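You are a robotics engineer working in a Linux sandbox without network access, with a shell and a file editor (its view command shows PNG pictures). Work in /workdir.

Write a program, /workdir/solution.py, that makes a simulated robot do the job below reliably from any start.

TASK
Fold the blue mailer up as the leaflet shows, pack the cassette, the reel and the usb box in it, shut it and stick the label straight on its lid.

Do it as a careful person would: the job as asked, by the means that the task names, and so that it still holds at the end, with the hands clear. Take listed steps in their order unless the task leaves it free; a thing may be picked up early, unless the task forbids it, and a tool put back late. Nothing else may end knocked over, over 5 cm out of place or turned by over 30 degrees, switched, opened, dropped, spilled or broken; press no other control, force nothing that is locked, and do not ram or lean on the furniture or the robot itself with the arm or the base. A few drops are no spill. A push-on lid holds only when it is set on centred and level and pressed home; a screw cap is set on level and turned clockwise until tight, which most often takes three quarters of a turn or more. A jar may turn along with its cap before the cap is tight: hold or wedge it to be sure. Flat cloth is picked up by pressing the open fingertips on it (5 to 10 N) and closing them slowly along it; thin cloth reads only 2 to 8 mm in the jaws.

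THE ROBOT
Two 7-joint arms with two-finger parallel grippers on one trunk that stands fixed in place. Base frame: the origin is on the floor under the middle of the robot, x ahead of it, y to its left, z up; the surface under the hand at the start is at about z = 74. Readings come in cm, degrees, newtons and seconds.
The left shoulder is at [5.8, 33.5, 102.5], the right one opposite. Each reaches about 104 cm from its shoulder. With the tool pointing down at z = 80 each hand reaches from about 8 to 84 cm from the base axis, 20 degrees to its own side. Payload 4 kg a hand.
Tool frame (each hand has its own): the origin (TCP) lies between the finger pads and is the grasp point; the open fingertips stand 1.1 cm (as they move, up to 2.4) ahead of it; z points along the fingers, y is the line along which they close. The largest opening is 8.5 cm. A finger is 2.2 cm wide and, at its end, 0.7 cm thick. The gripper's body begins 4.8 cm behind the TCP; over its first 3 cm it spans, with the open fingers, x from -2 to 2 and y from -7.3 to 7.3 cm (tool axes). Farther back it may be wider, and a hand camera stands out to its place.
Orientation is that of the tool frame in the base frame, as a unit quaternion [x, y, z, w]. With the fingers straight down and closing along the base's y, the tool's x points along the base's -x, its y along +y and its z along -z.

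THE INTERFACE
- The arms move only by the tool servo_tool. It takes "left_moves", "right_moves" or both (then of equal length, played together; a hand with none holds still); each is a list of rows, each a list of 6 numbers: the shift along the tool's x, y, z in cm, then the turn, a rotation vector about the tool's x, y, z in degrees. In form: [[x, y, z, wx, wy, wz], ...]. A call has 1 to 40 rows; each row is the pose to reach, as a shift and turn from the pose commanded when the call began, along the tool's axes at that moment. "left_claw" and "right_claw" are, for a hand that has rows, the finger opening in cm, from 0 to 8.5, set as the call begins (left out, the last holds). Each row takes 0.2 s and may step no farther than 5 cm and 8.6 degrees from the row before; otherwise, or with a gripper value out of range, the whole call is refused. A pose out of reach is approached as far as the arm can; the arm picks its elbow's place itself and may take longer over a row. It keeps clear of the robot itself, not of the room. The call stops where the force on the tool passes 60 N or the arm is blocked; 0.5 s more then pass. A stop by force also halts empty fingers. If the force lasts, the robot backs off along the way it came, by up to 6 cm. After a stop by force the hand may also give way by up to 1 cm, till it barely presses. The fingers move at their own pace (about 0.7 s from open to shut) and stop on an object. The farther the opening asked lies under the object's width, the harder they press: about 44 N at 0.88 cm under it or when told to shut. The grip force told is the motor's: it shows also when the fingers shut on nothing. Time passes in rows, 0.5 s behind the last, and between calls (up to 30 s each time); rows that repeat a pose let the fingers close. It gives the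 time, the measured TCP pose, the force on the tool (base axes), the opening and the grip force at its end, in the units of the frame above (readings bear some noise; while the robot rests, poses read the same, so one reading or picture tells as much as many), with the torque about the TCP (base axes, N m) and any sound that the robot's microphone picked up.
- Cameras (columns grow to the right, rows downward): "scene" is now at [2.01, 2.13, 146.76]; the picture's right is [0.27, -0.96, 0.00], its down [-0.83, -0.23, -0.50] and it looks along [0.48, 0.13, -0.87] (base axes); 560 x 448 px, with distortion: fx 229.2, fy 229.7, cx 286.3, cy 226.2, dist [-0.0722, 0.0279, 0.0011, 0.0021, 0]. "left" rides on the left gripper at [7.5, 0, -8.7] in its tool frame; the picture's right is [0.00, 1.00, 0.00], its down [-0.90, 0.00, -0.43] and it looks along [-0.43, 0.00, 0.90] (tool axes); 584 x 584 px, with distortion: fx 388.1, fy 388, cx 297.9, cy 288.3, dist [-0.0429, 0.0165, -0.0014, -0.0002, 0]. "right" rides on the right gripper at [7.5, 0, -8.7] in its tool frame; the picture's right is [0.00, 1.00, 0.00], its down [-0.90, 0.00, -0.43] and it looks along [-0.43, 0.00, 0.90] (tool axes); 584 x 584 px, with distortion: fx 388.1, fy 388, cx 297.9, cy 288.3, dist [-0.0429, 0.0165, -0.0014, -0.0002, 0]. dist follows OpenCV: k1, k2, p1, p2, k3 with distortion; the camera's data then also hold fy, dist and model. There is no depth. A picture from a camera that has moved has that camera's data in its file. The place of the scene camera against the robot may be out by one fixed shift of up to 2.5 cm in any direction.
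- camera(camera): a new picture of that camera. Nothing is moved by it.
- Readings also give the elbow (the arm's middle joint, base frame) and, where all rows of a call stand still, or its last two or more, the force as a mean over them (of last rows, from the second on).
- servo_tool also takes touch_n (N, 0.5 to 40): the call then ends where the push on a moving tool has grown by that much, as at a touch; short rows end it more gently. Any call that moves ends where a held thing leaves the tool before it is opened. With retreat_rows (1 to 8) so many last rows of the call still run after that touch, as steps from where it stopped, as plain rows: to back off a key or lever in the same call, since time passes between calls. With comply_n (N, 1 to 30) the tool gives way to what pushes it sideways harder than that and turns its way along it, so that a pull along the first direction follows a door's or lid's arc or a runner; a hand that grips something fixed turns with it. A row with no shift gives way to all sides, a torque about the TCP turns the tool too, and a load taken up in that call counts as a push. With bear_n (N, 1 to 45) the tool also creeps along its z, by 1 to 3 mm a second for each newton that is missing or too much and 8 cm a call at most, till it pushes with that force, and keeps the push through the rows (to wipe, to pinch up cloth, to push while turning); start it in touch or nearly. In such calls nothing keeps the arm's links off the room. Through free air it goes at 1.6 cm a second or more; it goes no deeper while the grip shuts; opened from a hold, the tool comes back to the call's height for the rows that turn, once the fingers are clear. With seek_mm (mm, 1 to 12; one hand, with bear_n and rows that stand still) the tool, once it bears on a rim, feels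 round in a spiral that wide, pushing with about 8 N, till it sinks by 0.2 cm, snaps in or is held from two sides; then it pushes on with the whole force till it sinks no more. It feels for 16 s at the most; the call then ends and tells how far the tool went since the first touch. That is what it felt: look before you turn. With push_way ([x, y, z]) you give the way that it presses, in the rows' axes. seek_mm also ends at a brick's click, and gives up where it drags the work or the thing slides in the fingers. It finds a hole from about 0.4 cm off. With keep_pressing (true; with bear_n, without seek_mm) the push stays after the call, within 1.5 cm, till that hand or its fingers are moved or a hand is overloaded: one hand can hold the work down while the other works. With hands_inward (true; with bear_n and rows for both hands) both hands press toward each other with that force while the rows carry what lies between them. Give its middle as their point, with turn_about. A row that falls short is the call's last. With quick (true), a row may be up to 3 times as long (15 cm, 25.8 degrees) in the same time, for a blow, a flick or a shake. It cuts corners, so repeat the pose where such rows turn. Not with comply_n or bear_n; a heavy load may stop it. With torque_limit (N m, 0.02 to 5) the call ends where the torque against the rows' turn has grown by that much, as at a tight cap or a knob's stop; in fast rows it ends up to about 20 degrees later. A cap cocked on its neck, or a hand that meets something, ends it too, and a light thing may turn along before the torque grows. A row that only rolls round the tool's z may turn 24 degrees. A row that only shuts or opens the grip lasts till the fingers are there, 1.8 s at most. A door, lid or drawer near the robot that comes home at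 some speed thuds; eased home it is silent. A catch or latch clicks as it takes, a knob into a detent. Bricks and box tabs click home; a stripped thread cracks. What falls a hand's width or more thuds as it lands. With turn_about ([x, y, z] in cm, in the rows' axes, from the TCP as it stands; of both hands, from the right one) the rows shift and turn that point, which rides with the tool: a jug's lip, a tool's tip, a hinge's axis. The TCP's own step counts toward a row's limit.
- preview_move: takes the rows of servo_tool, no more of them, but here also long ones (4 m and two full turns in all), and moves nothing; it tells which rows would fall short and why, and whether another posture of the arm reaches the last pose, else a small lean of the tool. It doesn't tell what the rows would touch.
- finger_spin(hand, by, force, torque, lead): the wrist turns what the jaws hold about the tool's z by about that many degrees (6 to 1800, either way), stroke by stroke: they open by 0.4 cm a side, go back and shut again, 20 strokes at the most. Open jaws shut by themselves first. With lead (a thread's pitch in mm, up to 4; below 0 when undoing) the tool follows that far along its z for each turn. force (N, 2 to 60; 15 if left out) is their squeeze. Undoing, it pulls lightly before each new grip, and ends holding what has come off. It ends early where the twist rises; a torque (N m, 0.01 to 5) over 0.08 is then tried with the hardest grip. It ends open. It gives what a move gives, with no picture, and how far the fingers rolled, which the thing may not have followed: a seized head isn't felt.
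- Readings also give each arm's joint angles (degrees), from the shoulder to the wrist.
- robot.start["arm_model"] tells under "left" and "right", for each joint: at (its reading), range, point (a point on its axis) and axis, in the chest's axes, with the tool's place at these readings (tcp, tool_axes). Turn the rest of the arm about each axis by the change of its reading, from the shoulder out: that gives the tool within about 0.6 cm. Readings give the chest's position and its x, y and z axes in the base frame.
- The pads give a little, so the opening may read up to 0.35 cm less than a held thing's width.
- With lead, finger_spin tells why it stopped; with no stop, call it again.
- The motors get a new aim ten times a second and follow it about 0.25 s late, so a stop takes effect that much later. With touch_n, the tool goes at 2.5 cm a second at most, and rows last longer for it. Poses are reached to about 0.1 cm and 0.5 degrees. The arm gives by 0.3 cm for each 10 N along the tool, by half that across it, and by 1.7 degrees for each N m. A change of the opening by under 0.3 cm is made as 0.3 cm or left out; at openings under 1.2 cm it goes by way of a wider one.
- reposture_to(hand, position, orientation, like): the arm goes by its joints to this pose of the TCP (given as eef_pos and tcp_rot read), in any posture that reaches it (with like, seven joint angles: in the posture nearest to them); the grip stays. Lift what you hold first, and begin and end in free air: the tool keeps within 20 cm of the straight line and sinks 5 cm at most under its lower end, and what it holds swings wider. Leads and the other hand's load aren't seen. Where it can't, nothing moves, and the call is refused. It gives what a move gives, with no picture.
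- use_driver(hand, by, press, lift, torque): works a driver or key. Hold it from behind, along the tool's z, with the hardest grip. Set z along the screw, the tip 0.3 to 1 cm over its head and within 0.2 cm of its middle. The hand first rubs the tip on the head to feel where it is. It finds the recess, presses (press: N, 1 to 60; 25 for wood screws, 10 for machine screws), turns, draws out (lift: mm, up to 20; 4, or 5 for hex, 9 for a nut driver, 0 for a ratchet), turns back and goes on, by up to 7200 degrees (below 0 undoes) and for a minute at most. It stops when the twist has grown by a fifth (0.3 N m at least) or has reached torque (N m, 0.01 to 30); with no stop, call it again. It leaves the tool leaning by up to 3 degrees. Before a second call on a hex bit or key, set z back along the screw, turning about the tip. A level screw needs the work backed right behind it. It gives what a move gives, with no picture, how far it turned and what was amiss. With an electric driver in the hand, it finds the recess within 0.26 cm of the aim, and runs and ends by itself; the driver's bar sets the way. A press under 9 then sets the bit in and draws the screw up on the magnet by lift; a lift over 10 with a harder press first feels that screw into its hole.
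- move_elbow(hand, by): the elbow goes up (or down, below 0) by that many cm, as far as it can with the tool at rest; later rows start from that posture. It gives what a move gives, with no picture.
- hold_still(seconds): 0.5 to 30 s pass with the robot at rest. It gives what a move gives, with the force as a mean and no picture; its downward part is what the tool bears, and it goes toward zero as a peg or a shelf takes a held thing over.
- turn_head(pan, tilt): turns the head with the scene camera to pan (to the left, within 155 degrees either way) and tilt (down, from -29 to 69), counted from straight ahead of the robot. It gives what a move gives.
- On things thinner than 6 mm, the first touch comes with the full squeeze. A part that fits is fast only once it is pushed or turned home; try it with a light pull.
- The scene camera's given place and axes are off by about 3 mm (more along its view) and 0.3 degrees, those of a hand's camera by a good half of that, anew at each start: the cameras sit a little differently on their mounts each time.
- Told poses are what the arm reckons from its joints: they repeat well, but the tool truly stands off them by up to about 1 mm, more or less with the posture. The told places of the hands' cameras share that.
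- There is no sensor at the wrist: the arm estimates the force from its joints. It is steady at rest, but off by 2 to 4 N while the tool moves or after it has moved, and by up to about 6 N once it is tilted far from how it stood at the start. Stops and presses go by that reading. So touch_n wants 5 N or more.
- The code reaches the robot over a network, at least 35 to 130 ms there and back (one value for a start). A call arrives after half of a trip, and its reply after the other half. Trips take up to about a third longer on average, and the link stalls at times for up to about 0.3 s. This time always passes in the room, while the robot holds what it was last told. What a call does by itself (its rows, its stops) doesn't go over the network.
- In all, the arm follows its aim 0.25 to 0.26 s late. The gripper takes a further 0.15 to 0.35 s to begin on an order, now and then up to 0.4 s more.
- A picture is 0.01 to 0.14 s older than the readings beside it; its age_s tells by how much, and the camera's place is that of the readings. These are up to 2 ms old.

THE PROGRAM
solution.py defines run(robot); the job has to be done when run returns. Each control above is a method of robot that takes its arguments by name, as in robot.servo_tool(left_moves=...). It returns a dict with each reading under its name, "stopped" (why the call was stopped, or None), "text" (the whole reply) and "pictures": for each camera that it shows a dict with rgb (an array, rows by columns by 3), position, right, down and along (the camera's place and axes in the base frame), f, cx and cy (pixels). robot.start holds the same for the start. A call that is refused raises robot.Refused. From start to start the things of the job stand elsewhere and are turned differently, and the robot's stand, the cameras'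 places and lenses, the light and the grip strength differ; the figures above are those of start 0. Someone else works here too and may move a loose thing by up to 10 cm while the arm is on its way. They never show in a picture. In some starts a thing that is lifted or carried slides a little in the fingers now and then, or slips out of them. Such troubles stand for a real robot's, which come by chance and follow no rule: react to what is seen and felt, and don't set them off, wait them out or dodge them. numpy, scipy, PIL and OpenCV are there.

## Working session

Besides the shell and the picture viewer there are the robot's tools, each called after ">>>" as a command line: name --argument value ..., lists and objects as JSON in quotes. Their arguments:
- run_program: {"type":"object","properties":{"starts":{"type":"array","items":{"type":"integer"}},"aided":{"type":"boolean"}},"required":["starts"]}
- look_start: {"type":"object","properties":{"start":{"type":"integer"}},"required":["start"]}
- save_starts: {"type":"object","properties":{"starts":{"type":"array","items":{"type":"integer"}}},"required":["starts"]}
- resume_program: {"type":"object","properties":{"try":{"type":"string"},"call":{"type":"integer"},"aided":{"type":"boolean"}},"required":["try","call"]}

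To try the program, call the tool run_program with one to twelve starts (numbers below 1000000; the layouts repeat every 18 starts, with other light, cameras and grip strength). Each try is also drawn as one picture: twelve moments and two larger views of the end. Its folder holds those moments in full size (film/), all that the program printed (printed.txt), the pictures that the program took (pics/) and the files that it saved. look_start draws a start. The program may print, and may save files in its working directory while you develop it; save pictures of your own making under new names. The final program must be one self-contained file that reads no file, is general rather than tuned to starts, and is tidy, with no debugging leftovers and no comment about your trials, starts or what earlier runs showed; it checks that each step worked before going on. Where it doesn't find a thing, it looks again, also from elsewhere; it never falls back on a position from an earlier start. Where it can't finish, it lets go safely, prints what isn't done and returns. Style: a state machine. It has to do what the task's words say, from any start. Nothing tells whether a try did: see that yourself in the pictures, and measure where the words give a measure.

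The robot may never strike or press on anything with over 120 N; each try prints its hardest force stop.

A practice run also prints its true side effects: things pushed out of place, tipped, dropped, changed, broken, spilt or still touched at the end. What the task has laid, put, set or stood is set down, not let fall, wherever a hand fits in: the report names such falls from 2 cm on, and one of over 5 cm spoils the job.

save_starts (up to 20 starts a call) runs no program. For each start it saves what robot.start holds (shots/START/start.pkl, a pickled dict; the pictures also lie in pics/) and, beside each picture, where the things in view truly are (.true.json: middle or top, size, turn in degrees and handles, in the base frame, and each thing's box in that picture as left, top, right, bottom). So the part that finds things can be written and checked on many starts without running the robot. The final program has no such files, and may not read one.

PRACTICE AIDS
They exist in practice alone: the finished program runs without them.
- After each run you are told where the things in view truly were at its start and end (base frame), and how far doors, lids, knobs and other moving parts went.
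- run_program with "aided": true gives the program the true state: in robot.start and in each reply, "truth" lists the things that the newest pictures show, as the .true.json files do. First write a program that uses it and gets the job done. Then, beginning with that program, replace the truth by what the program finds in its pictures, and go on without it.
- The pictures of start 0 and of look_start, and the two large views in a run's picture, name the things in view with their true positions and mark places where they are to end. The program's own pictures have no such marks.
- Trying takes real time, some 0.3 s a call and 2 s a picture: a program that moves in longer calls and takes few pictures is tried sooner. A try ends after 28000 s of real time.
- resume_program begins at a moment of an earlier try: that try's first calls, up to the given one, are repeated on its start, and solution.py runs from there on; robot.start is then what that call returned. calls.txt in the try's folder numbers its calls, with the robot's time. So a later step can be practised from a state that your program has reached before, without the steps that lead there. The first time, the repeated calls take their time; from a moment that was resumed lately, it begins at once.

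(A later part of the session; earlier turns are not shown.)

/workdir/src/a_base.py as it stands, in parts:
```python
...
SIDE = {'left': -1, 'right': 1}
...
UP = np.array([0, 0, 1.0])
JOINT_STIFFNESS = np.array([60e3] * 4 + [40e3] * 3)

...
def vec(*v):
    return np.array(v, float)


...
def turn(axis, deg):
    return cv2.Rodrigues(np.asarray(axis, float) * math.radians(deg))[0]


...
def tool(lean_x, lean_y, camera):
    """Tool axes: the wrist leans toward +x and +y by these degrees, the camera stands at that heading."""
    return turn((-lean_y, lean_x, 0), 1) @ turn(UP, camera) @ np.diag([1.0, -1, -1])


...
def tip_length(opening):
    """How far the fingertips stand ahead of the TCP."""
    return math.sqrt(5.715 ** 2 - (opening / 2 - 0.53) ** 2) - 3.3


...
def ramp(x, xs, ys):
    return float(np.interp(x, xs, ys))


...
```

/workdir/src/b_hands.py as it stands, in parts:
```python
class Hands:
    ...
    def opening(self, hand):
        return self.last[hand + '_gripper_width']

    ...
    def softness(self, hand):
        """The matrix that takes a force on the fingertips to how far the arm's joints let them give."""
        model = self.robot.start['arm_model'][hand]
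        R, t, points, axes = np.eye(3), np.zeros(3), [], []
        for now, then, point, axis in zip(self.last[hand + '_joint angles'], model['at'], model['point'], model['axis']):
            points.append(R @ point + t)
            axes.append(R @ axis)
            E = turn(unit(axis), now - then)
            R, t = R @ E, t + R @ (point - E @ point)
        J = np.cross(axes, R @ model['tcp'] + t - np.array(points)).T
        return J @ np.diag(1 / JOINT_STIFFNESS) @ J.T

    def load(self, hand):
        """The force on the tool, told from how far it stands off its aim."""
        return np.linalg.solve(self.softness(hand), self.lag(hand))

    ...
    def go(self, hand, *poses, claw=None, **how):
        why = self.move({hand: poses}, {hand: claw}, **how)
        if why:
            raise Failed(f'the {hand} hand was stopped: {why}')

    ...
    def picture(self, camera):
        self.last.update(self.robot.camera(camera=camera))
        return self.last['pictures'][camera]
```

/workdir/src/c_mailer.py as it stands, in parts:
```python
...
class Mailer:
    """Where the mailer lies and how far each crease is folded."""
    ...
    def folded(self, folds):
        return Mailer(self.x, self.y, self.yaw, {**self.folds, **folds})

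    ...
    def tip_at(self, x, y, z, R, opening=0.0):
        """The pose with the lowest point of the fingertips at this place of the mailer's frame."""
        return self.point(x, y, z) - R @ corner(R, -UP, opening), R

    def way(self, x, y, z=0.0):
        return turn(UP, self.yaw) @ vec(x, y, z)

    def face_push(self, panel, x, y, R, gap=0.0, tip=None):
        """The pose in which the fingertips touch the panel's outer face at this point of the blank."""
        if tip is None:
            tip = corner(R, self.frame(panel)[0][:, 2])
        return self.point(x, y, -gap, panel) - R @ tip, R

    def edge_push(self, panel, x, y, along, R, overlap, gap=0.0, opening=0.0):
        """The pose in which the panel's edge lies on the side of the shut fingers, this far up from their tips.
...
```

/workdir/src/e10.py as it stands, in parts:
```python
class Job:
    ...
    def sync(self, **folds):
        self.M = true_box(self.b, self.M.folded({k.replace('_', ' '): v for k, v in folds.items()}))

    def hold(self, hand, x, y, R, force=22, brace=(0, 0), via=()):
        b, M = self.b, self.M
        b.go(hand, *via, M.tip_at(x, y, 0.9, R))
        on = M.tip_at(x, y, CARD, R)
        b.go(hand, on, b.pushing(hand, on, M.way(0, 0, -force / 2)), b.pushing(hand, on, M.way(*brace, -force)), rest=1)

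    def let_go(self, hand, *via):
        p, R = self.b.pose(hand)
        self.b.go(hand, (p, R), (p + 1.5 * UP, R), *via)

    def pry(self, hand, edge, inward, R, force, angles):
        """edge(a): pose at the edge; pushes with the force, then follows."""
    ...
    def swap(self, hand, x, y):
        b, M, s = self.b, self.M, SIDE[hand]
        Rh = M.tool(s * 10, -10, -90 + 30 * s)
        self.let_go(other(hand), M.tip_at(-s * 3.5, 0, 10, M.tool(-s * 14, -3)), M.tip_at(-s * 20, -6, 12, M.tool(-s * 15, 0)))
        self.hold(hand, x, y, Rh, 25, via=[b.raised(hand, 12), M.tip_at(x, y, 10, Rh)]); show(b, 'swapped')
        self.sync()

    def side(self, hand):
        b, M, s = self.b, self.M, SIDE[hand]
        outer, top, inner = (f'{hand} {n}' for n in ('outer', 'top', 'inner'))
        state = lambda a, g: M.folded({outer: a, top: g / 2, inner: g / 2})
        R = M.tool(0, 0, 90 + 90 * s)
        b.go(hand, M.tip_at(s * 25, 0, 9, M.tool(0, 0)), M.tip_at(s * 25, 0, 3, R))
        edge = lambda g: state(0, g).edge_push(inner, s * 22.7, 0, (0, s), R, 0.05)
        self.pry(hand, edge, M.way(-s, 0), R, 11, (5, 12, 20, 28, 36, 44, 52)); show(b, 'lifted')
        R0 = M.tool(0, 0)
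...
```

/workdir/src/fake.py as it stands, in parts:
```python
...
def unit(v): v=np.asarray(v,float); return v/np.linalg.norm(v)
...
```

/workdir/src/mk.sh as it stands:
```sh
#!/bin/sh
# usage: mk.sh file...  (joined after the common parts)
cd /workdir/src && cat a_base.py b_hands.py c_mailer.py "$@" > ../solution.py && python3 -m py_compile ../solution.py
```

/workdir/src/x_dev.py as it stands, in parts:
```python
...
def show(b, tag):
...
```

```bash
cd /workdir/runs/020_start6; cut -c1-260 printed.txt; cat calls.txt | tail -30; ls film pics
```

```text
10 hold back:  | 45.2,0.3,-84.6 t0 | lF[-1,2,1]L[0,0,0] rF[8,3,23]L[-2,-4,30] 
12 pry:  | 45.3,0.3,-85.3 t0 | lF[-14,2,2]L[-13,2,6] rF[8,2,24]L[-2,-5,31] 
15 lift: back=40 front=10 RO=4 | 46.8,0.4,-85.5 t41 | lF[-7,0,4]L[-6,2,7] rF[9,2,23]L[-1,-5,30] 
18 under: back=12 front=1 LO=2 RO=2 | 45.4,0.3,-85.8 t12 | lF[-4,0,-1]L[-1,0,1] rF[8,2,24]L[-3,-5,31] 
22 hold base: back=12 front=24 | 45.6,0.3,-87.8 t0 | lF[-5,0,1]L[0,0,-1] rF[4,5,16]L[-2,-1,21] 
24 front 50: back=12 front=46 | 45.6,0.3,-88.0 t0 | lF[-7,-1,-1]L[-3,1,3] rF[4,5,17]L[-2,-2,22] 
27 front free: back=12 front=19 | 45.6,0.3,-88.1 t0 | lF[-2,0,1]L[3,-2,-5] rF[4,4,18]L[-3,-3,24] 
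32 hold front: back=13 front=19 | 45.4,0.3,-87.9 t0 | lF[5,-1,16]L[-5,2,23] rF[0,-1,2]L[-2,-1,1] 
34 under lid: back=13 front=19 | 45.4,0.3,-88.0 t0 | lF[5,-2,16]L[-5,2,23] rF[2,0,2]L[-1,-1,0] 
37 lid 80: back=74 front=19 lid=10 | 45.3,0.4,-87.3 t0 | lF[3,0,18]L[-7,3,25] rF[3,-2,2]L[-2,-2,2] 
38 low: back=92 front=19 lid=6 | 45.3,0.4,-87.6 t0 | lF[3,0,17]L[-8,4,26] rF[4,0,2]L[0,-1,1] 
40 over: back=128 front=19 lid=5 | 45.3,0.4,-87.7 t0 | lF[3,0,17]L[-8,4,26] rF[1,0,4]L[-2,-5,4] 
48 dwelt: back=128 front=19 lid=5 | 45.3,0.4,-87.7 t0 | lF[3,0,17]L[-8,4,26] rF[0,0,3]L[-2,-4,4] 
51 released: back=71 front=19 | 45.2,0.4,-87.8 t0 | lF[3,0,17]L[-8,4,26] rF[2,0,1]L[-1,-1,1] 
63 hold: back=71 front=19 lid=1 | 45.2,0.5,-87.5 t0 | lF[4,-2,15]L[-3,3,22] rF[1,2,1]L[0,0,0] 
68 front over: back=71 front=127 | 45.3,0.5,-86.7 t0 | lF[4,0,14]L[-4,5,24] rF[-4,0,2]L[-4,-4,5] 
76 dwelt: back=71 front=127 | 45.4,0.5,-86.6 t0 | lF[4,0,14]L[-4,5,24] rF[-3,0,2]L[-4,-3,4] 
78 released: back=71 front=75 lid=1 | 45.3,0.5,-86.7 t0 | lF[3,0,16]L[-4,5,24] rF[4,-1,2]L[-3,-2,7] 
83 right front ear: back=71 front=75 RFE=132 | 45.3,0.5,-86.7 t0 | lF[4,0,14]L[-4,5,24] rF[2,-2,2]L[-2,-2,4] 
90 dwelt: back=71 front=74 RFE=131 | 45.3,0.5,-86.7 t0 | lF[4,0,15]L[-4,5,25] rF[2,-1,2]L[-3,-2,5] 
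92 released: back=71 front=72 RFE=76 | 45.3,0.5,-86.7 t0 | lF[3,1,15]L[-4,5,25] rF[1,-1,2]L[-2,-3,6] 
96 right back ear: back=71 front=72 RBE=131 RFE=76 | 45.3,0.6,-87.0 t0 | lF[3,1,15]L[-5,6,26] rF[-1,-1,2]L[-3,-3,4] 
104 dwelt: back=70 front=72 RBE=131 RFE=76 | 45.3,0.6,-87.0 t0 | lF[3,1,15]L[-5,6,26] rF[-1,-1,2]L[-3,-3,4] 
106 released: back=67 front=72 RBE=76 RFE=76 | 45.3,0.6,-87.0 t0 | lF[3,1,15]L[-5,6,26] rF[3,1,3]L[-2,-1,3] 
113 swapped: back=67 front=72 lid=1 RBE=76 RFE=76 | 45.1,0.5,-86.8 t0 | lF[0,1,1]L[0,0,0] rF[4,4,19]L[-7,-7,33] 
117 left front ear: back=67 front=75 LFE=132 RBE=76 RFE=76 | 45.1,0.4,-86.9 t0 | lF[2,2,0]L[-1,0,1] rF[3,3,18]L[-8,-8,34] 
125 dwelt: back=67 front=75 LFE=132 RBE=76 RFE=76 | 45.1,0.4,-86.9 t0 | lF[2,3,1]L[-1,0,1] rF[3,3,19]L[-8,-8,34] 
126 released: back=67 front=73 LFE=77 RBE=76 RFE=76 | 45.1,0.4,-86.9 t0 | lF[0,0,0]L[0,1,0] rF[3,3,19]L[-8,-8,34] 
130 left back ear: back=71 front=73 LBE=135 LFE=77 RBE=76 RFE=76 | 45.1,0.4,-86.8 t0 | lF[0,2,0]L[0,0,0] rF[3,3,18]L[-8,-8,34] 
138 dwelt: back=69 front=73 LBE=133 LFE=77 RBE=76 RFE=76 | 45.1,0.4,-86.8 t0 | lF[0,1,1]L[-1,1,3] rF[3,3,19]L[-8,-8,34] 
140 released: back=67 front=73 LBE=78 LFE=77 RBE=76 RFE=76 | 45.1,0.4,-86.8 t0 | lF[3,0,-1]L[-1,0,1] rF[3,3,19]L[-8,-8,34] 
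146 pry: back=67 front=73 LBE=78 LFE=77 RBE=76 RFE=76 | 44.9,0.1,-87.1 t0 | lF[0,11,3]L[-3,8,7] rF[1,0,21]L[-13,-15,42] 
147 pry: back=67 front=73 LBE=78 LFE=77 RBE=76 RFE=76 | 44.9,-0.0,-87.1 t0 | lF[0,12,2]L[-2,10,6] rF[1,-2,23]L[-14,-16,43] 
150 lifted: back=67 front=73 LBE=78 LFE=77 LI=44 LT=11 RBE=76 RFE=76 | 44.9,-0.2,-87.0 t0 | lF[-2,8,6]L[-4,6,9] rF[0,-3,24]L[-15,-18,45] 
151 free: back=67 front=73 LBE=78 LFE=77 LI=18 LT=-1 RBE=76 RFE=76 | 44.9,-0.2,-87.0 t0 | lF[-1,-1,0]L[-1,0,3] rF[0,-3,24]L[-15,-18,45] 
157 up 57: back=67 front=73 LBE=78 LFE=77 LI=18 LT=-1 RBE=76 RFE=76 | 44.9,-0.2,-87.0 t0 | lF[2,2,0]L[-1,-1,3] rF[0,-3,24]L[-15,-18,45] 
158 up 92: back=67 front=73 LBE=78 LFE=77 LT=-1 RBE=76 RFE=76 | 44.9,-0.2,-87.0 t0 | lF[-1,4,0]L[0,-1,0] rF[0,-3,24]L[-15,-18,45] 
160 roll 93: back=67 front=73 LBE=78 LFE=77 LT=-1 RBE=76 RFE=76 | 44.9,-0.2,-87.0 t0 | lF[0,2,1]L[-1,1,2] rF[-1,-3,25]L[-15,-18,45] 
160 roll 113: back=67 front=73 LBE=78 LFE=77 LT=-1 RBE=76 RFE=76 | 44.9,-0.2,-87.0 t0 | lF[0,1,1]L[1,-1,-2] rF[-1,-4,24]L[-15,-18,45] 
162 roll 132: back=67 front=73 LBE=78 LFE=77 LT=-1 RBE=76 RFE=76 | 44.9,-0.2,-87.0 t0 | lF[0,3,1]L[1,-1,-3] rF[-1,-3,24]L[-15,-18,45] 
163 roll 150: back=67 front=73 LBE=78 LFE=75 LI=18 LT=-1 RBE=76 RFE=76 | 44.9,-0.2,-87.0 t0 | lF[0,0,0]L[-1,0,0] rF[-1,-3,24]L[-15,-18,45] 
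164 roll 165: back=67 front=73 LBE=78 LFE=72 LI=18 LT=-1 RBE=76 RFE=76 | 44.9,-0.2,-87.0 t0 | lF[0,-1,0]L[-2,0,3] rF[-1,-3,24]L[-15,-17,45] 
166 shut 0.32: back=67 front=73 LBE=78 LFE=72 LI=18 LT=-1 RBE=76 RFE=76 | 44.9,-0.2,-87.0 t0 | lF[0,-2,-1]L[0,0,0] rF[-1,-3,24]L[-15,-17,45] 
168 open: back=67 front=73 LBE=78 LFE=72 LI=18 LT=-1 RBE=76 RFE=76 | 44.9,-0.2,-87.0 t0 | lF[1,-1,-2]L[-1,0,1] rF[0,-3,24]L[-15,-17,45] 
169 away: back=67 front=73 LBE=78 LFE=72 lid=1 RBE=76 RFE=76 | 44.9,-0.2,-87.0 t0 | lF[-1,1,-1]L[-2,1,5] rF[0,-3,24]L[-15,-17,45] 
real 300.5679466724396
35 96.0 s servo_tool
36 103.6 s hold_still
37 105.9 s servo_tool
38 108.4 s servo_tool
39 111.9 s servo_tool
40 113.2 s servo_tool
41 113.3 s camera
42 117.0 s servo_tool
43 124.6 s hold_still
44 126.3 s servo_tool
45 130.3 s servo_tool
46 137.9 s hold_still
47 139.6 s servo_tool
48 144.0 s servo_tool
49 144.9 s servo_tool
50 146.3 s servo_tool
51 147.2 s servo_tool
52 150.0 s servo_tool
53 150.9 s servo_tool
54 154.5 s servo_tool
55 156.6 s servo_tool
56 158.0 s servo_tool
57 159.6 s servo_tool
58 160.5 s servo_tool
59 161.6 s servo_tool
60 162.8 s servo_tool
61 164.0 s servo_tool
62 165.5 s servo_tool
63 167.5 s servo_tool
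64 168.9 s servo_tool
film:
00_0s.png
01_15s.png
02_27s.png
03_38s.png
04_57s.png
05_76s.png
06_90s.png
07_104s.png
08_113s.png
09_138s.png
10_154s.png
11_169s.png

pics:
000_left.json
000_left.png
000_right.json
000_right.png
000_scene.json
000_scene.png
041_scene.json
041_scene.png
055_scene.json
055_scene.png
```

View /workdir/runs/020_start6/film.png

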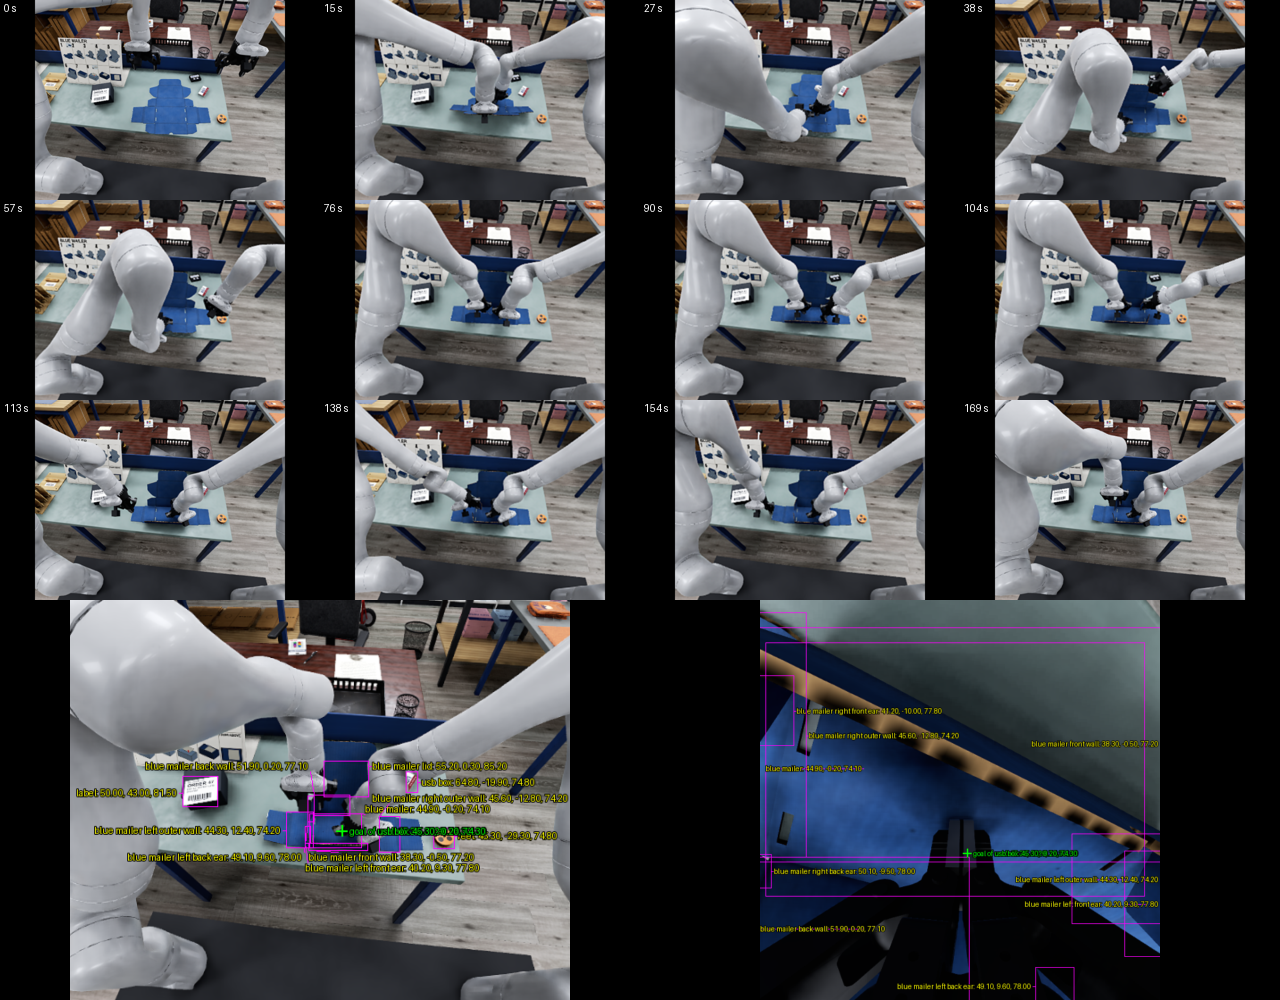

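```bash
cd /workdir; cat src/fake.py; cat > /tmp/fit.py <<'E'
import pickle, numpy as np, sys
exec(open('/workdir/src/a_base.py').read())
L=pickle.load(open('/workdir/runs/020_start6/log.pkl','rb'))
st=pickle.load(open('/workdir/shots/6/start.pkl','rb'))
def jac(hand,q):
    model=st['arm_model'][hand]
    R,t,points,axes=np.eye(3),np.zeros(3),[],[]
    for now,then,point,axis in zip(q,model['at'],model['point'],model['axis']):
        points.append(R@point+t);axes.append(R@axis)
        E=turn(unit(axis),now-then);R,t=R@E,t+R@(point-E@np.array(point))
    return np.cross(axes,R@model['tcp']+t-np.array(points)).T, np.array(axes).T
np.set_printoptions(precision=2,suppress=True,linewidth=200)
seen=set()
for h,q,lag,F,T in L:
    if np.linalg.norm(F)>7:
        k=(h,tuple(np.round(np.array(q)/3)),tuple(np.round(lag*4)))
        if k in seen: continue
        seen.add(k)
        J,A=jac(h,q)
        C=J@np.diag(1/JOINT_STIFFNESS)@J.T
        print(h[0],np.array(q).round(0),'lag',lag,'pred',C@F,'F',F,'T',np.array(T))
E
python3 /tmp/fit.py
```

```text
"""Offline stand-in: checks rows, reach and clearances of a program (dev only)."""
import pickle, sys, math, numpy as np, cv2, runpy
from scipy.spatial.transform import Rotation as Rot
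from scipy.spatial import cKDTree
def unit(v): v=np.asarray(v,float); return v/np.linalg.norm(v)
exec(open('/workdir/dev/kin.py').read())
def boxpts(x0,x1,y0,y1,z0,z1,d=0.8):
    g=[np.linspace(a,b,max(2,int((b-a)/d)+2)) for a,b in((x0,x1),(y0,y1),(z0,z1))]
    P=np.stack(np.meshgrid(*g,indexing='ij'),-1); m=np.ones(P.shape[:3],bool); m[1:-1,1:-1,1:-1]=False
    return P[m]
_c={}
def cloud(w):
    w=round(w,1)
    if w in _c: return _c[w]
    tip=math.sqrt(5.715**2-(w/2-0.53)**2)-3.3; out={}
    yk,zk=np.interp(w,[0,4,8.5],[6.2,6.7,7.4]),np.interp(w,[0,4,8.5],[-6.1,-7,-8.8])
    for s,n in((1,'+'),(-1,'-')):
        out['pad'+n]=boxpts(-1.1,1.1,w/2,w/2+.75,tip-3.7,tip,0.5)*[1,s,1]
        line=[(w/2+1,tip-3.6),(w/2+2.7,tip-4.1),(w/2+3.1,tip-4.6),(yk,zk+.4),(yk-.5,zk-.6),(3.9,-8.8)]
        L=np.vstack([np.linspace(a,b,7) for a,b in zip(line,line[1:])])
        inner=np.linspace((w/2+.5,tip-3.6),(1.3,-7),7)
        out['link'+n]=np.vstack([[(x,s*y,z) for y,z in L for x in(-1.4,0,1.4)],[(x,s*y,z) for y,z in inner for x in(-2,0,2)]])
    out['palm']=np.vstack([boxpts(-1.8,1.8,-2,2,-6,-4.7),boxpts(-1.8,1.8,-3.8,3.8,-9.5,-7.5)])
    out['body']=np.array([(3.9*math.cos(a),3.9*math.sin(a),z) for a in np.linspace(0,6.28,25) for z in np.arange(-9.7,-30,-1.0)])
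    out['cam']=boxpts(6.7,10.2,-1.6,1.6,-11.5,-8); out['vis']=boxpts(3,8.5,-4.5,4.5,-17,-13.5); out['box']=boxpts(-5.2,-3.9,-2,2,-12,-8)
    u=np.random.RandomState(0).randn(300,3); out['wrist']=6*u/np.linalg.norm(u,axis=1)[:,None]+[0,0,-31]
    names=np.concatenate([[k]*len(v) for k,v in out.items()]); _c[w]=np.vstack(list(out.values())),names
    return _c[w]
def poly_dist(P,poly):
    a=poly; b=np.roll(poly,-1,0); e=b-a; d=P[:,None,:2]-a; t=np.clip((d*e).sum(-1)/(e*e).sum(-1),0,1)
    dist=np.linalg.norm(d-t[...,None]*e,axis=-1).min(1); cr=e[:,0]*d[...,1]-e[:,1]*d[...,0]
    inside=(cr>=0).all(1)|(cr<=0).all(1); dz=np.abs(P[:,2]-.15)-.15
    return np.where(inside,dz,np.hypot(dist,np.maximum(dz,0)))
def clearance(G,M,p,R,w):
    C,names=cloud(w); W=C@R.T+p; out={}
    for n,(par,at,ax,poly) in G['PANELS'].items():
        F,t=M.frame(n); d=poly_dist((W-t)@F,poly)
        for m in (np.char.startswith(names,'pad'),~np.char.startswith(names,'pad')):
            i=np.flatnonzero(m)[d[m].argmin()]; out[n,names[i]]=d[i]
    m=~np.char.startswith(names,'pad'); i=np.flatnonzero(m)[W[m,2].argmin()]; out['table',names[i]]=W[i,2]-74
    return out
class Fake:
    class Refused(Exception): pass
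    def __init__(s,G,start,M):
        s.G=G; s.start=pickle.load(open(f'/workdir/shots/{start}/start.pkl','rb')); s.M=M; s.t=0
        s.arm={h:Arm(s.start['arm_model'][h],np.array(s.start['chest position'])) for h in('left','right')}
        s.q={h:s.arm[h].q0.copy() for h in s.arm}; s.w={h:8.5 for h in s.arm}
        s.pose={h:(np.array(s.start[h+'_eef_pos']),Rot.from_quat(s.start[h+'_tcp_rot']).as_matrix()) for h in s.arm}
        s.log={}; s.states={}; s.where={}
    def reply(s):
        r={'stopped':None,'text':'','time_s':s.t,'pictures':{}}
        for h,(p,R) in s.pose.items():
            r.update({h+'_eef_pos':p,h+'_tcp_rot':Rot.from_matrix(R).as_quat(),h+'_wrist_force':[0,0,0],h+'_gripper_width':s.w[h],h+'_joint angles':np.degrees(s.q[h]).round().tolist(),h+'_grip_force':0})
        return r
    def note(s,k,v):
        if v<s.log.get(k,1e9):
            s.log[k]=v; h=k[0] if k[0] in s.pose else 'left'; p,R=s.pose[h]; F,t=s.M.frame(); s.where[k]=np.round((p+2.39*R[:,2]-t)@F,1).tolist()
    def servo_tool(s,**a):
        base=dict(s.pose); n=len(a.get('left_moves') or a['right_moves']); s.t+=0.2*n+0.6
        for h in s.arm:
            if a.get(h+'_claw') is not None: s.w[h]=a[h+'_claw']
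        for i in range(n):
            for h in s.arm:
                if h+'_moves' not in a: continue
                r=np.array(a[h+'_moves'][i]); p0,R0=base[h]; p=p0+R0@r[:3]; R=R0@Rot.from_rotvec(r[3:],degrees=True).as_matrix()
                dp=np.linalg.norm(p-s.pose[h][0]); da=np.degrees(Rot.from_matrix(R.T@s.pose[h][1]).magnitude())
                if dp>5 or da>8.6: print('   ROW TOO LONG',h,dp,da)
                s.pose[h]=p,R
                q,e=s.arm[h].ik(p,R,s.q[h],iters=25,bias=0.15); q,e=s.arm[h].ik(p,R,q); s.q[h]=q
                if e>0.01: s.note((h,'UNREACHED',''),-e)
                lim=s.arm[h].lim; m=np.degrees(np.minimum(q-lim[:,0],lim[:,1]-q)); j=m.argmin(); s.note((h,'joint',str(j+1)),m[j]/10)
                wr=p-31*R[:,2]; d=np.linalg.norm(wr-s.arm[h].pt[1]); s.note((h,'far',''),(73-d)/3); s.note((h,'near',''),(d-28)/3); s.note((h,'pole',''),(np.hypot(*wr[:2])-14)/3)
                k=tuple(np.round(p,2))
                if k in s.states: s.M=s.states[k]; s.keyed=True
                else: s.keyed=False
            W={}
            for h in s.arm:
                p,R=s.pose[h]; W[h]=cloud(s.w[h])[0]@R.T+p
                for k,d in clearance(s.G,s.M,p,R,s.w[h]).items(): s.note((h,*k),d)
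            d,j=cKDTree(W['left']).query(W['right']); i=d.argmin(); s.note(('hands',cloud(s.w['left'])[1][j[i]],cloud(s.w['right'])[1][i]),d[i]-1)
        return s.reply()
    def hold_still(s,seconds): s.t+=seconds; return s.reply()
    def camera(s,camera): return {'pictures':{camera:None}}
    def report(s,tag):
        print(f'{s.t:.0f} {tag}:',', '.join(f"{k[0][0]}:{k[1]}/{k[2]} {v:.1f}{str(s.where[k]).replace(' ','') if v<0.3 else ''}" for k,v in sorted(s.log.items()) if v<(-0.25 if k[2].startswith('pad') else 0.8)))
        s.log={}
def main(start,x,y,yaw,folds=None,entry='run'):
    G=runpy.run_path('/workdir/solution.py'); G=G['run'].__globals__; Mailer=G['Mailer']
    f=Fake(G,start,Mailer(x,y,yaw,folds))
    for name in('tip_at','face_push','edge_push'):
        def wrapf(fn):
            def g(self,*a,**k):
                r=fn(self,*a,**k); f.states[tuple(np.round(r[0],2))]=self; return r
            return g
        setattr(Mailer,name,wrapf(getattr(Mailer,name)))
    G['FAKE']=f; G['show']=lambda b,tag: f.report(tag)
    G['true_box']=lambda b,old=None: Mailer(x,y,yaw,old.folds if old else folds)
    G[entry](f); f.report('end')
if __name__=='__main__':
    main(6,*map(float,sys.argv[1:4]),eval(sys.argv[4]) if len(sys.argv)>4 else None)
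r [ 20.  52. -15.  84.   7.  40. -29.] lag [1.04 0.45 1.74] pred [1.62 0.79 1.9 ] F [ 7.9  2.8 23.3] T [0.24 0.   0.17]
l [ 29.  43. -29. 114.  36.  33.  92.] lag [-0.84  0.11 -0.1 ] pred [-1.01  0.13 -0.22] F [-14.1   1.5   2.1] T [-0.13  0.07  0.05]
l [ 17.  33. -39. 102.  25.  54. 108.] lag [-0.3  -0.02  0.08] pred [-0.43 -0.15  0.02] F [-7.  -0.3  3.9] T [ 0.06 -0.1  -0.02]
r [ 20.  52. -15.  84.   7.  40. -29.] lag [1.13 0.38 1.76] pred [1.71 0.68 1.91] F [ 8.7  1.9 23.3] T [ 0.14 -0.07  0.18]
r [ 22.  45. -16. 102.   8.  30. -34.] lag [0.54 0.47 0.92] pred [0.9  0.85 1.03] F [ 4.1  5.1 16.4] T [-0.09  0.09  0.01]
l [ 78.  38.  13. 127.  72.  22.  38.] lag [-0.1  0.   0. ] pred [-0.43 -0.21 -0.15] F [-6.9 -1.1 -0.7] T [ 0.19 -0.26 -0.18]
l [ 59.  48.  -1. 137. 136.  48. -19.] lag [ 0.44 -0.35  0.85] pred [ 0.81 -0.42  0.92] F [ 4.8 -1.3 15.9] T [-0.07  0.15 -0.16]
l [ 59.  48.  -1. 137. 136.  48. -19.] lag [ 0.37 -0.29  0.84] pred [ 0.73 -0.36  0.87] F [ 2.9 -0.2 16.9] T [-0.06  0.12 -0.13]
l [ 30.  42.   4. 107. 145. -27.   1.] lag [ 0.51 -0.33  0.89] pred [ 0.87 -0.43  0.87] F [ 3.9 -1.8 14.8] T [-0.17 -0.02 -0.06]
r [ 12.  48. -40. 112.  68.  28. 114.] lag [0.42 0.51 1.08] pred [0.76 0.92 1.1 ] F [ 3.9  4.4 19.2] T [0.09 0.15 0.04]
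l [ 42.  43.  41. 118. 132. -37. -62.] lag [-0.    0.54  0.05] pred [0.11 0.8  0.01] F [-0.4 11.3  3.1] T [0.08 0.31 0.  ]
r [ 12.  48. -40. 112.  68.  28. 115.] lag [0.28 0.17 1.08] pred [0.67 0.61 0.97] F [ 1.2 -0.1 21.3] T [-0.14  0.21  0.06]
l [ 43.  43.  41. 118. 132. -36. -62.] lag [0.01 0.7  0.03] pred [0.17 0.85 0.01] F [ 0.5 11.9  2.3] T [ 0.19  0.25 -0.05]
r [ 12.  48. -40. 112.  67.  28. 115.] lag [0.24 0.09 1.05] pred [0.72 0.52 0.99] F [ 1.  -1.6 23. ] T [-0.24  0.26  0.11]
l [ 50.  38.  47. 115. 140. -45. -72.] lag [-0.04  0.31  0.09] pred [0.04 0.48 0.06] F [-2.2  7.7  6.2] T [-0.13  0.2  -0.17]
r [ 12.  48. -40. 112.  67.  28. 115.] lag [ 0.23 -0.01  1.04] pred [0.66 0.43 0.96] F [-0.5 -3.2 24.2] T [-0.34  0.16  0.15]
```

```bash
cd /workdir; cat >> /tmp/fit.py <<'E'
from scipy.optimize import nnls
def fkR(hand,q):
    model=st['arm_model'][hand]; R=np.eye(3)
    for now,then,axis in zip(q,model['at'],model['axis']): R=R@turn(unit(axis),now-then)
    return R@np.array(model['tool_axes']).T
A=[];B=[];seen=set()
for h,q,lag,F,T in L:
    k=(h,tuple(np.round(np.array(q)/3)),tuple(np.round(lag*4)))
    if k in seen or np.linalg.norm(F)<7: continue
    seen.add(k); J,_=jac(h,q); R=fkR(h,q); z=R[:,2]
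    A.append(np.c_[J*(J.T@F), z*(z@F), F-z*(z@F)]); B.append(lag)
A=np.vstack(A);B=np.concatenate(B)
x,r=nnls(A,B); print(1/np.maximum(x[:7],1e-9),x[7:]*100,r/np.sqrt(len(B)))
A2=np.c_[A[:,:4].sum(1),A[:,4:7].sum(1),A[:,7:]]
x,r=nnls(A2,B); print(1/np.maximum(x[:2],1e-9),x[2:]*100,r/np.sqrt(len(B)))
x,r=nnls(A2[:,:2],B-A2[:,2:]@[.03,.015]); print(1/np.maximum(x[:2],1e-9),r/np.sqrt(len(B)))
E
python3 /tmp/fit.py | tail -3
```

```text
[1.33e+05 1.05e+05 2.31e+05 1.24e+05 3.56e+04 5.37e+04 1.00e+09] [2.68 1.52] 0.07224483404960859
[107805.66  72040.49] [2.64 1.28] 0.08101147628103579
[116779.22  61815.4 ] 0.08343691447911794
```

```bash
cd /workdir/src; python3 - <<'E'
import re
s=open('a_base.py').read()
s=s.replace("JOINT_STIFFNESS = np.array([60e3] * 4 + [40e3] * 3)","JOINT_STIFFNESS = np.array([115e3] * 4 + [60e3] * 3)\nTOOL_GIVE = np.diag([0.015, 0.015, 0.03])")
open('a_base.py','w').write(s)
s=open('b_hands.py').read()
s=s.replace("        return J @ np.diag(1 / JOINT_STIFFNESS) @ J.T","        axes = self.aim[hand][1]\n        return J @ np.diag(1 / JOINT_STIFFNESS) @ J.T + axes @ TOOL_GIVE @ axes.T")
s=s.replace("to how far the arm's joints let them give","to how far they give")
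open('b_hands.py','w').write(s)
s=open('e10.py').read()
i=s.index("    def side(self, hand):"); 
head=s[:i]
open('job.py','w').write(head)
E
cat > e11.py <<'E'
    def side_lift(self, hand):
        b, M, s = self.b, self.M, SIDE[hand]
        outer, top, inner = (f'{hand} {n}' for n in ('outer', 'top', 'inner'))
        state = lambda a, g: M.folded({outer: a, top: g / 2, inner: g / 2})
        R = M.tool(0, 0, 90 + 90 * s)
        b.go(hand, M.tip_at(s * 25, 0, 9, M.tool(0, 0)), M.tip_at(s * 25, 0, 3, R))
        edge = lambda g: state(0, g).edge_push(inner, s * 22.7, 0, (0, s), R, 0.05)
        self.pry(hand, edge, M.way(-s, 0), R, 11, (5, 12, 20, 28, 36, 44, 52)); show(b, 'lifted')
        b.go(hand, M.tip_at(s * 25, 0, 6, R)); show(b, 'free')
        self.sync(**{top: 0, inner: 18})

    def side_roll(self, hand):
        b, M, s = self.b, self.M, SIDE[hand]
        outer, top, inner = (f'{hand} {n}' for n in ('outer', 'top', 'inner'))
        state = lambda a, g: M.folded({outer: a, top: g / 2, inner: g / 2})
        R = M.tool(s * 30, 0)
        up = lambda a: M.folded({outer: a, top: a / 6, inner: 18 + a / 12}).edge_push(inner, s * 22.7, 0, (0, s), M.tool(s * ramp(a, (10, 60), (30, 50)), 0), 2.0)
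        b.go(hand, M.tip_at(s * 25, 0, 5, R), M.tip_at(s * 24, 0, 0.2, R), up(3)); show(b, 'under')
        b.go(hand, *map(up, (8, 16, 24, 32))); show(b, 'up 32')
        b.go(hand, *map(up, (40, 48, 56, 64))); show(b, 'up 64')

        def pinch(a, lean, w, h, g=0):
            R = M.tool(s * lean, 0)
            y = np.sign(R[:, 1] @ M.way(s, 0))
            return state(a, g).face_push(outer, s * (9.32 + h), 0, R, tip=vec(0, y * w / 2, tip_length(w)))
        W = 4.6
        R = M.tool(s * 55, 0)
        b.go(hand, M.tip_at(s * 15, 0, 6, R), step=2); show(b, 'down')
        b.go(hand, pinch(60, 55, W, 4.8, 30), claw=W, rest=2); show(b, 'opened')
        b.go(hand, *[pinch(a, 55, W, 4.5, a / 1.5) for a in (68, 76, 84, 92)]); show(b, 'outer 92')
        b.go(hand, *[pinch(91, L, W, 4.5, 120 - L) for L in (48, 41, 34, 27)]); show(b, 'lean 27')
        b.go(hand, *[pinch(91, L, W, 4.5, 120 - L) for L in (20, 13, 6, 0)]); show(b, 'lean 0')
        b.picture('scene'); b.picture(hand)
        for w, h, g in ((3.4, 4.0, 135), (3.4, 2.6, 149), (2.3, 2.2, 161), (1.5, 1.5, 172), (0.9, 1.5, 180)):
            b.go(hand, pinch(90, 0, w, h, g), claw=w, rest=3); show(b, f'w {w} {b.opening(hand)} {b.last[hand + "_grip_force"]}')
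        print(b.last['text'])
        p, R = b.aim[hand]
        b.go(hand, (p, R), claw=3, rest=4); show(b, 'open')
        b.go(hand, (p + 9 * UP, R)); show(b, 'away')
        b.picture('scene'); b.picture(hand)
        self.sync(**{outer: 90, top: 90, inner: 90})


def run(robot):
    t0 = time.time()
    print(robot.start.keys())
    j = Job(robot); b = j.b
    if 'FAKE' not in globals():
        j.M = Mailer(44.9, -0.2, -87, {'back': 67, 'front': 73, 'left inner': 18, **{f'{h} {w} ear': 77 for h in SIDE for w in ('front', 'back')}})
    else:
        j.swap('right', 1.8, -1.5)
    j.side_roll('left')
    print('real', time.time() - t0)
E
./mk.sh x_dev.py job.py e11.py; cd /tmp; python3 /workdir/src/fake.py 44.9 -0.2 -87 "{'back': 67, 'front': 73, 'left inner': 18, **{f'{h} {w} ear': 77 for h in ('left','right') for w in ('front', 'back')}}" 2>&1 | cut -c1-400
```

```text
dict_keys(['stopped', 'text', 'time_s', 'left_eef_pos', 'left_tcp_rot', 'left_wrist_force', 'left_torque', 'left_gripper_width', 'left_grip_force', 'left_joint angles', 'left_elbow', 'right_eef_pos', 'right_tcp_rot', 'right_wrist_force', 'right_torque', 'right_gripper_width', 'right_grip_force', 'right_joint angles', 'right_elbow', 'chest position', 'chest axes', 'head pan, tilt', 'pictures', 'arm
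8 swapped: r:front/link+ 0.1[1.3,-1.0,-0.7]
9 under: r:front/link+ 0.1[1.3,-1.0,-0.7]
11 up 32: r:front/link+ 0.1[1.3,-1.0,-0.7]
12 up 64: r:front/link+ 0.1[1.3,-1.0,-0.7]
13 down: r:front/link+ 0.1[1.3,-1.0,-0.7]
15 opened: l:left inner/link- -0.1[-10.3,0.0,6.0], r:front/link+ 0.1[1.3,-1.0,-0.7]
16 outer 92: l:left inner/link- 0.7, r:front/link+ 0.1[1.3,-1.0,-0.7], r:left inner/link+ 0.2[1.3,-1.0,-0.7]
18 lean 27: r:front/link+ 0.1[1.3,-1.0,-0.7], r:left inner/link+ -0.1[1.3,-1.0,-0.7]
20 lean 0: h:link-/box -0.9[-7.1,-0.0,4.4], r:front/link+ 0.1[1.3,-1.0,-0.7], r:left inner/link+ -0.1[1.3,-1.0,-0.7]
22 w 3.4 3.4 0: h:link-/box -0.5[-7.8,0.0,4.1], r:front/link+ 0.1[1.3,-1.0,-0.7]
23 w 3.4 3.4 0: h:link-/box -0.5[-7.8,0.0,2.7], l:left back ear/link+ 0.7, l:left front ear/link+ 0.3[-7.8,0.0,2.7], l:left outer/link+ 0.5, l:left top/link+ 0.7, r:front/link+ 0.1[1.3,-1.0,-0.7]
24 w 2.3 2.3 0: h:link-/box -0.1[-8.3,0.0,2.3], l:left back ear/link+ 0.5, l:left front ear/link+ 0.1[-8.3,0.0,2.3], l:left outer/link+ 0.5, l:left top/link+ 0.6, r:front/link+ 0.1[1.3,-1.0,-0.7]
26 w 1.5 1.5 0: h:link-/box 0.5, l:left back ear/link+ 0.3[-8.7,0.0,1.7], l:left front ear/link+ 0.0[-8.7,0.0,1.7], l:left outer/link+ 0.5, l:left top/link+ 0.7, r:front/link+ 0.1[1.3,-1.0,-0.7]
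27 w 0.9 0.9 0: l:left back ear/link+ 0.3[-9.0,0.0,1.7], l:left front ear/link+ 0.0[-9.0,0.0,1.7], l:left inner/link- 0.4, l:left outer/link+ 0.5, l:left top/link- 0.7, r:front/link+ 0.1[1.3,-1.0,-0.7]

29 open: h:link-/box 0.4, l:left back ear/link+ 0.8, l:left front ear/link+ 0.6, r:front/link+ 0.1[1.3,-1.0,-0.7]
30 away: h:link-/box 0.8, r:front/link+ 0.1[1.3,-1.0,-0.7]
real 4.130888223648071
30 end: 
```

```bash
cd /workdir/src; python3 - <<'E'
s=open('e11.py').read()
s=s.replace("    j.side_roll('left')","    Rh = j.M.tool(8, -8, -80)\n    j.let_go('right', j.M.tip_at(4, 0, 2, Rh))\n    j.hold('right', 4, 0, Rh, 20); show(b, 'held')\n    j.sync()\n    j.side_roll('left')")
open('e11.py','w').write(s)
E
./mk.sh x_dev.py job.py e11.py; cd /tmp; python3 /workdir/src/fake.py 44.9 -0.2 -87 "{'back': 67, 'front': 73, 'left inner': 18, **{f'{h} {w} ear': 77 for h in ('left','right') for w in ('front', 'back')}}" 2>&1 | cut -c1-400 | tail -n +2
```

```text
8 swapped: r:front/link+ 0.1[1.3,-1.0,-0.7]
11 held: r:front/link+ 0.1[1.3,-1.0,-0.7], r:right back ear/link- -0.1[3.3,0.8,0.0]
13 under: r:right back ear/link- -0.0[3.4,0.7,-0.5]
15 up 32: r:right back ear/link- -0.0[3.4,0.7,-0.5]
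16 up 64: r:right back ear/link- -0.0[3.4,0.7,-0.5]
17 down: r:right back ear/link- -0.0[3.4,0.7,-0.5]
19 opened: l:left inner/link- -0.1[-10.3,0.0,6.0], r:right back ear/link- -0.0[3.4,0.7,-0.5]
20 outer 92: l:left inner/link- 0.7, r:left inner/link+ 0.5, r:right back ear/link- -0.0[3.4,0.7,-0.5]
22 lean 27: h:pad-/link+ 0.6, r:left inner/link+ -0.1[3.4,0.7,-0.5], r:right back ear/link- -0.0[3.4,0.7,-0.5]
24 lean 0: h:link-/link+ -0.6[-7.1,-0.0,4.4], h:pad-/link+ 0.2[-7.1,0.0,5.2], r:left inner/link+ -0.1[3.4,0.7,-0.5], r:right back ear/link- -0.0[3.4,0.7,-0.5]
25 w 3.4 3.4 0: h:link-/link+ -0.6[-7.8,0.0,4.1], r:right back ear/link- -0.0[3.4,0.7,-0.5]
27 w 3.4 3.4 0: h:link-/link+ -0.8[-7.8,0.0,2.7], l:left back ear/link+ 0.7, l:left front ear/link+ 0.3[-7.8,0.0,2.7], l:left outer/link+ 0.5, l:left top/link+ 0.7, r:right back ear/link- -0.0[3.4,0.7,-0.5]
28 w 2.3 2.3 0: h:link-/link+ -0.6[-8.3,0.0,2.3], l:left back ear/link+ 0.5, l:left front ear/link+ 0.1[-8.3,0.0,2.3], l:left outer/link+ 0.5, l:left top/link+ 0.6, r:right back ear/link- -0.0[3.4,0.7,-0.5]
30 w 1.5 1.5 0: h:link-/link+ -0.5[-8.7,0.0,1.7], l:left back ear/link+ 0.3[-8.7,0.0,1.7], l:left front ear/link+ 0.0[-8.7,0.0,1.7], l:left outer/link+ 0.5, l:left top/link+ 0.7, r:right back ear/link- -0.0[3.4,0.7,-0.5]
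31 w 0.9 0.9 0: h:link-/link+ -0.4[-9.0,0.0,1.7], l:left back ear/link+ 0.3[-9.0,0.0,1.7], l:left front ear/link+ 0.0[-9.0,0.0,1.7], l:left inner/link- 0.4, l:left outer/link+ 0.5, l:left top/link- 0.7, r:right back ear/link- -0.0[3.4,0.7,-0.5]

33 open: h:link-/link+ -0.5[-9.0,0.0,1.7], l:left back ear/link+ 0.8, l:left front ear/link+ 0.6, r:right back ear/link- -0.0[3.4,0.7,-0.5]
34 away: h:link-/link+ 0.2[-9.0,0.0,4.7], r:right back ear/link- -0.0[3.4,0.7,-0.5]
real 4.680417776107788
34 end: 
```

>>> resume_program --try "020_start6" --call 53 --aided true

```text
start 6: the program crashed; ended at 174 s after 15 calls; force stops 1, the hardest at 60 N; side effects: tm mailer is still touched; tm mailer left side is still touched; tm mailer left inner is still touched; picture: runs/021_start6/film.png
truly, at the start (base frame, cm): blue mailer middle [45.4, 0.3, 74.1], turned -85.0 degrees; cassette middle [76.5, -14.7, 74.8], turned -70.0 degrees; blue mailer inside top [45.8, 0.3, 74.3], turned -85.0 degrees; reel middle [45.3, -29.3, 74.8], turned -78.0 degrees; usb box middle [64.8, -19.9, 74.8], turned 152.0 degrees; label middle [50.0, 43.0, 81.5], turned -73.0 degrees; blue mailer left back ear middle [53.0, 12.6, 74.1], turned to 0.0 degrees (shut 90.0, open 0.0); blue mailer left outer wall middle [44.2, 12.9, 74.1], turned to -0.0 degrees (shut 90.0, open 0.0); blue mailer left wall top middle [43.8, 16.4, 74.1], turned to 0.0 degrees (shut 90.0, open 0.0); blue mailer left lid wing middle [61.9, 12.6, 74.1], turned to 0.0 degrees (shut 90.0, open 0.0); blue mailer left inner wall middle [43.5, 19.9, 74.1], turned to 0.0 degrees (shut 90.0, open 0.0); blue mailer back wall middle [54.2, 1.2, 74.1], turned to -0.0 degrees (shut 90.0, open 0.0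); blue mailer right inner wall middle [47.2, -19.3, 74.1], turned to 0.0 degrees (shut 90.0, open 0.0); blue mailer lid middle [62.9, 2.0, 74.1], turned to -0.0 degrees (shut 90.0, open 0.0); blue mailer right wall top middle [46.9, -15.8, 74.1], turned to 0.0 degrees (shut 90.0, open 0.0); blue mailer left front ear middle [35.5, 10.9, 74.1], turned to -0.0 degrees (shut 90.0, open 0.0)
truly, at the end (base frame, cm): blue mailer middle [44.9, -0.4, 74.1], turned -87.0 degrees; blue mailer inside top [45.3, -0.3, 74.3], turned -87.0 degrees; reel middle [45.3, -29.3, 74.8], turned -78.0 degrees; usb box middle [64.8, -19.9, 74.8], turned 152.0 degrees; label middle [50.0, 43.0, 81.5], turned -73.0 degrees; blue mailer left wall top middle [44.6, 7.1, 80.6], turned to 51.1 degrees (shut 90.0, open 0.0); blue mailer left inner wall middle [44.8, 3.7, 80.2], turned to 36.2 degrees (shut 90.0, open 0.0); blue mailer left outer wall middle [44.6, 8.2, 77.3], turned to 103.4 degrees (shut 90.0, open 0.0); blue mailer left front ear middle [39.3, 7.0, 77.9], turned to 122.7 degrees (shut 90.0, open 0.0); blue mailer left back ear middle [50.0, 7.4, 77.9], turned to 125.7 degrees (shut 90.0, open 0.0); blue mailer right back ear middle [50.4, -9.7, 78.1], turned to 76.4 degrees (shut 90.0, open 0.0); blue mailer back wall middle [52.2, 0.0, 77.0], turned to 60.5 degrees (shut 90.0, open 0.0); blue mailer right front ear middle [40.3, -10.2, 78.1], turned to 76.1 degrees (shut 90.0, open 0.0); blue mailer front wall middle [37.7, -0.7, 77.0], turned to 60.8 degrees (shut 90.0, open 0.0); blue mailer right outer wall middle [45.5, -13.0, 74.2], turned to 0.0 degrees (shut 90.0, open 0.0); blue mailer left lid wing middle [56.0, 10.7, 84.6], turned to 0.1 degrees (shut 90.0,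 open 0.0)
truly, parts that move: blue mailer left back ear turns from 90 (shut) to 0 (open) degrees: 0 at the start, 0 to 134.6 on the way, 125.7 at the end; blue mailer left outer wall turns from 90 (shut) to 0 (open) degrees: -0 at the start, -0 to 104.8 on the way, 103.4 at the end; blue mailer left wall top turns from 90 (shut) to 0 (open) degrees: 0 at the start, -0.8 to 51.2 on the way, 51.1 at the end; blue mailer left lid wing turns from 90 (shut) to 0 (open) degrees: 0 at the start, 0 to 0.1 on the way, 0.1 at the end; blue mailer left inner wall turns from 90 (shut) to 0 (open) degrees: 0 at the start, 0 to 44.3 on the way, 36.2 at the end; blue mailer back wall turns from 90 (shut) to 0 (open) degrees: -0 at the start, -0 to 128.1 on the way, 60.5 at the end; blue mailer right inner wall turns from 90 (shut) to 0 (open) degrees: 0 at the start, 0 to 0 on the way, 0 at the end; blue mailer lid turns from 90 (shut) to 0 (open) degrees: -0 at the start, -0.6 to 9.9 on the way, 0.8 at the end
 'right_grip_force', 'right_joint angles', 'right_elbow', "left joints allow a turn about the tool's z of", 'chest position', 'chest axes', 'head pan, tilt', 'truth', 'pictures', 'arm_model'])
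155 held: back=67 front=73 LBE=78 LI=18 LT=-1 lid=1 RBE=76 RFE=76 | 44.8,-0.2,-87.1 t0 | lF[-2,-1,1]L[0,-1,0] rF[-3,-7,41]L[-4,-1,19] 
159 under: back=67 front=73 LI=19 lid=1 RBE=76 RFE=76 | 44.9,-0.3,-87.3 t0 | lF[-5,19,6]L[-3,18,2] rF[-3,-6,41]L[-4,-1,19] 
160 up 32: back=67 front=73 LBE=77 LFE=77 LI=32 LO=26 LT=8 RBE=76 RFE=76 | 44.9,-0.3,-87.3 t0 | lF[-2,6,-2]L[0,1,0] rF[-3,-6,41]L[-4,-1,19] 
162 up 64: back=67 front=72 LBE=77 LFE=77 LI=35 LO=58 LT=9 RBE=76 RFE=76 | 44.9,-0.3,-87.4 t0 | lF[-2,5,1]L[1,0,-2] rF[-3,-6,41]L[-4,-1,19] 
164 down: back=67 front=72 LBE=77 LFE=77 LI=25 LO=49 LT=4 RBE=76 RFE=76 | 44.9,-0.3,-87.3 t0 | lF[1,2,-1]L[1,0,-3] rF[-3,-6,41]L[-4,-1,19] 
165 opened: back=66 front=70 LBE=91 LFE=91 LI=20 LO=91 LT=3 RBE=76 RFE=76 | 44.8,-0.3,-87.2 t0 | lF[-1,5,0]L[0,0,-3] rF[-3,-6,41]L[-4,-1,19] 
167 outer 92: back=66 front=69 LBE=111 LFE=118 LI=30 LO=99 LT=11 RBE=76 RFE=76 | 44.9,-0.3,-87.3 t0 | lF[0,8,3]L[0,1,-1] rF[-3,-6,41]L[-4,-1,19] 
169 lean 27: back=62 front=64 LBE=126 LFE=130 LI=40 LO=104 LT=41 RBE=76 RFE=76 | 44.9,-0.2,-87.3 t0 | lF[0,6,4]L[0,-1,3] rF[-2,-6,40]L[-4,-1,19] 
171 lean 0: back=62 front=61 LBE=127 LFE=129 LI=38 LO=105 LT=50 RBE=76 RFE=76 | 44.9,-0.2,-87.3 t0 | lF[-5,7,25]L[-5,4,26] rF[-4,-7,39]L[-4,-2,19] 
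173 w 3.4 3.71 13.7: back=60 front=60 LBE=122 LFE=124 LI=38 LO=102 LT=51 RBE=76 RFE=76 | 44.9,-0.3,-87.3 t0 | lF[-7,-6,35]L[-5,-12,33] rF[-2,-8,40]L[-4,-1,19] 
Traceback (most recent call last):
  File "solution.py", line 475, in run
    j.side_roll('left')
    ~~~~~~~~~~~^^^^^^^^
  File "solution.py", line 454, in side_roll
    b.go(hand, pinch(90, 0, w, h, g), claw=w, rest=3); show(b, f'w {w} {b.opening(hand)} {b.last[hand + "_grip_force"]}')
    ~~~~^^^^^^^^^^^^^^^^^^^^^^^^^^^^^^^^^^^^^^^^^^^^^
  File "solution.py", line 155, in go
    raise Failed(f'the {hand} hand was stopped: {why}')
<run_path>.Failed: the left hand was stopped: stopped in row 3 (left hand): the force on the tool passed its limit at 60 N (the readings are from after the stop) (hand on the other arm); the commanded pose is now the measured one
```

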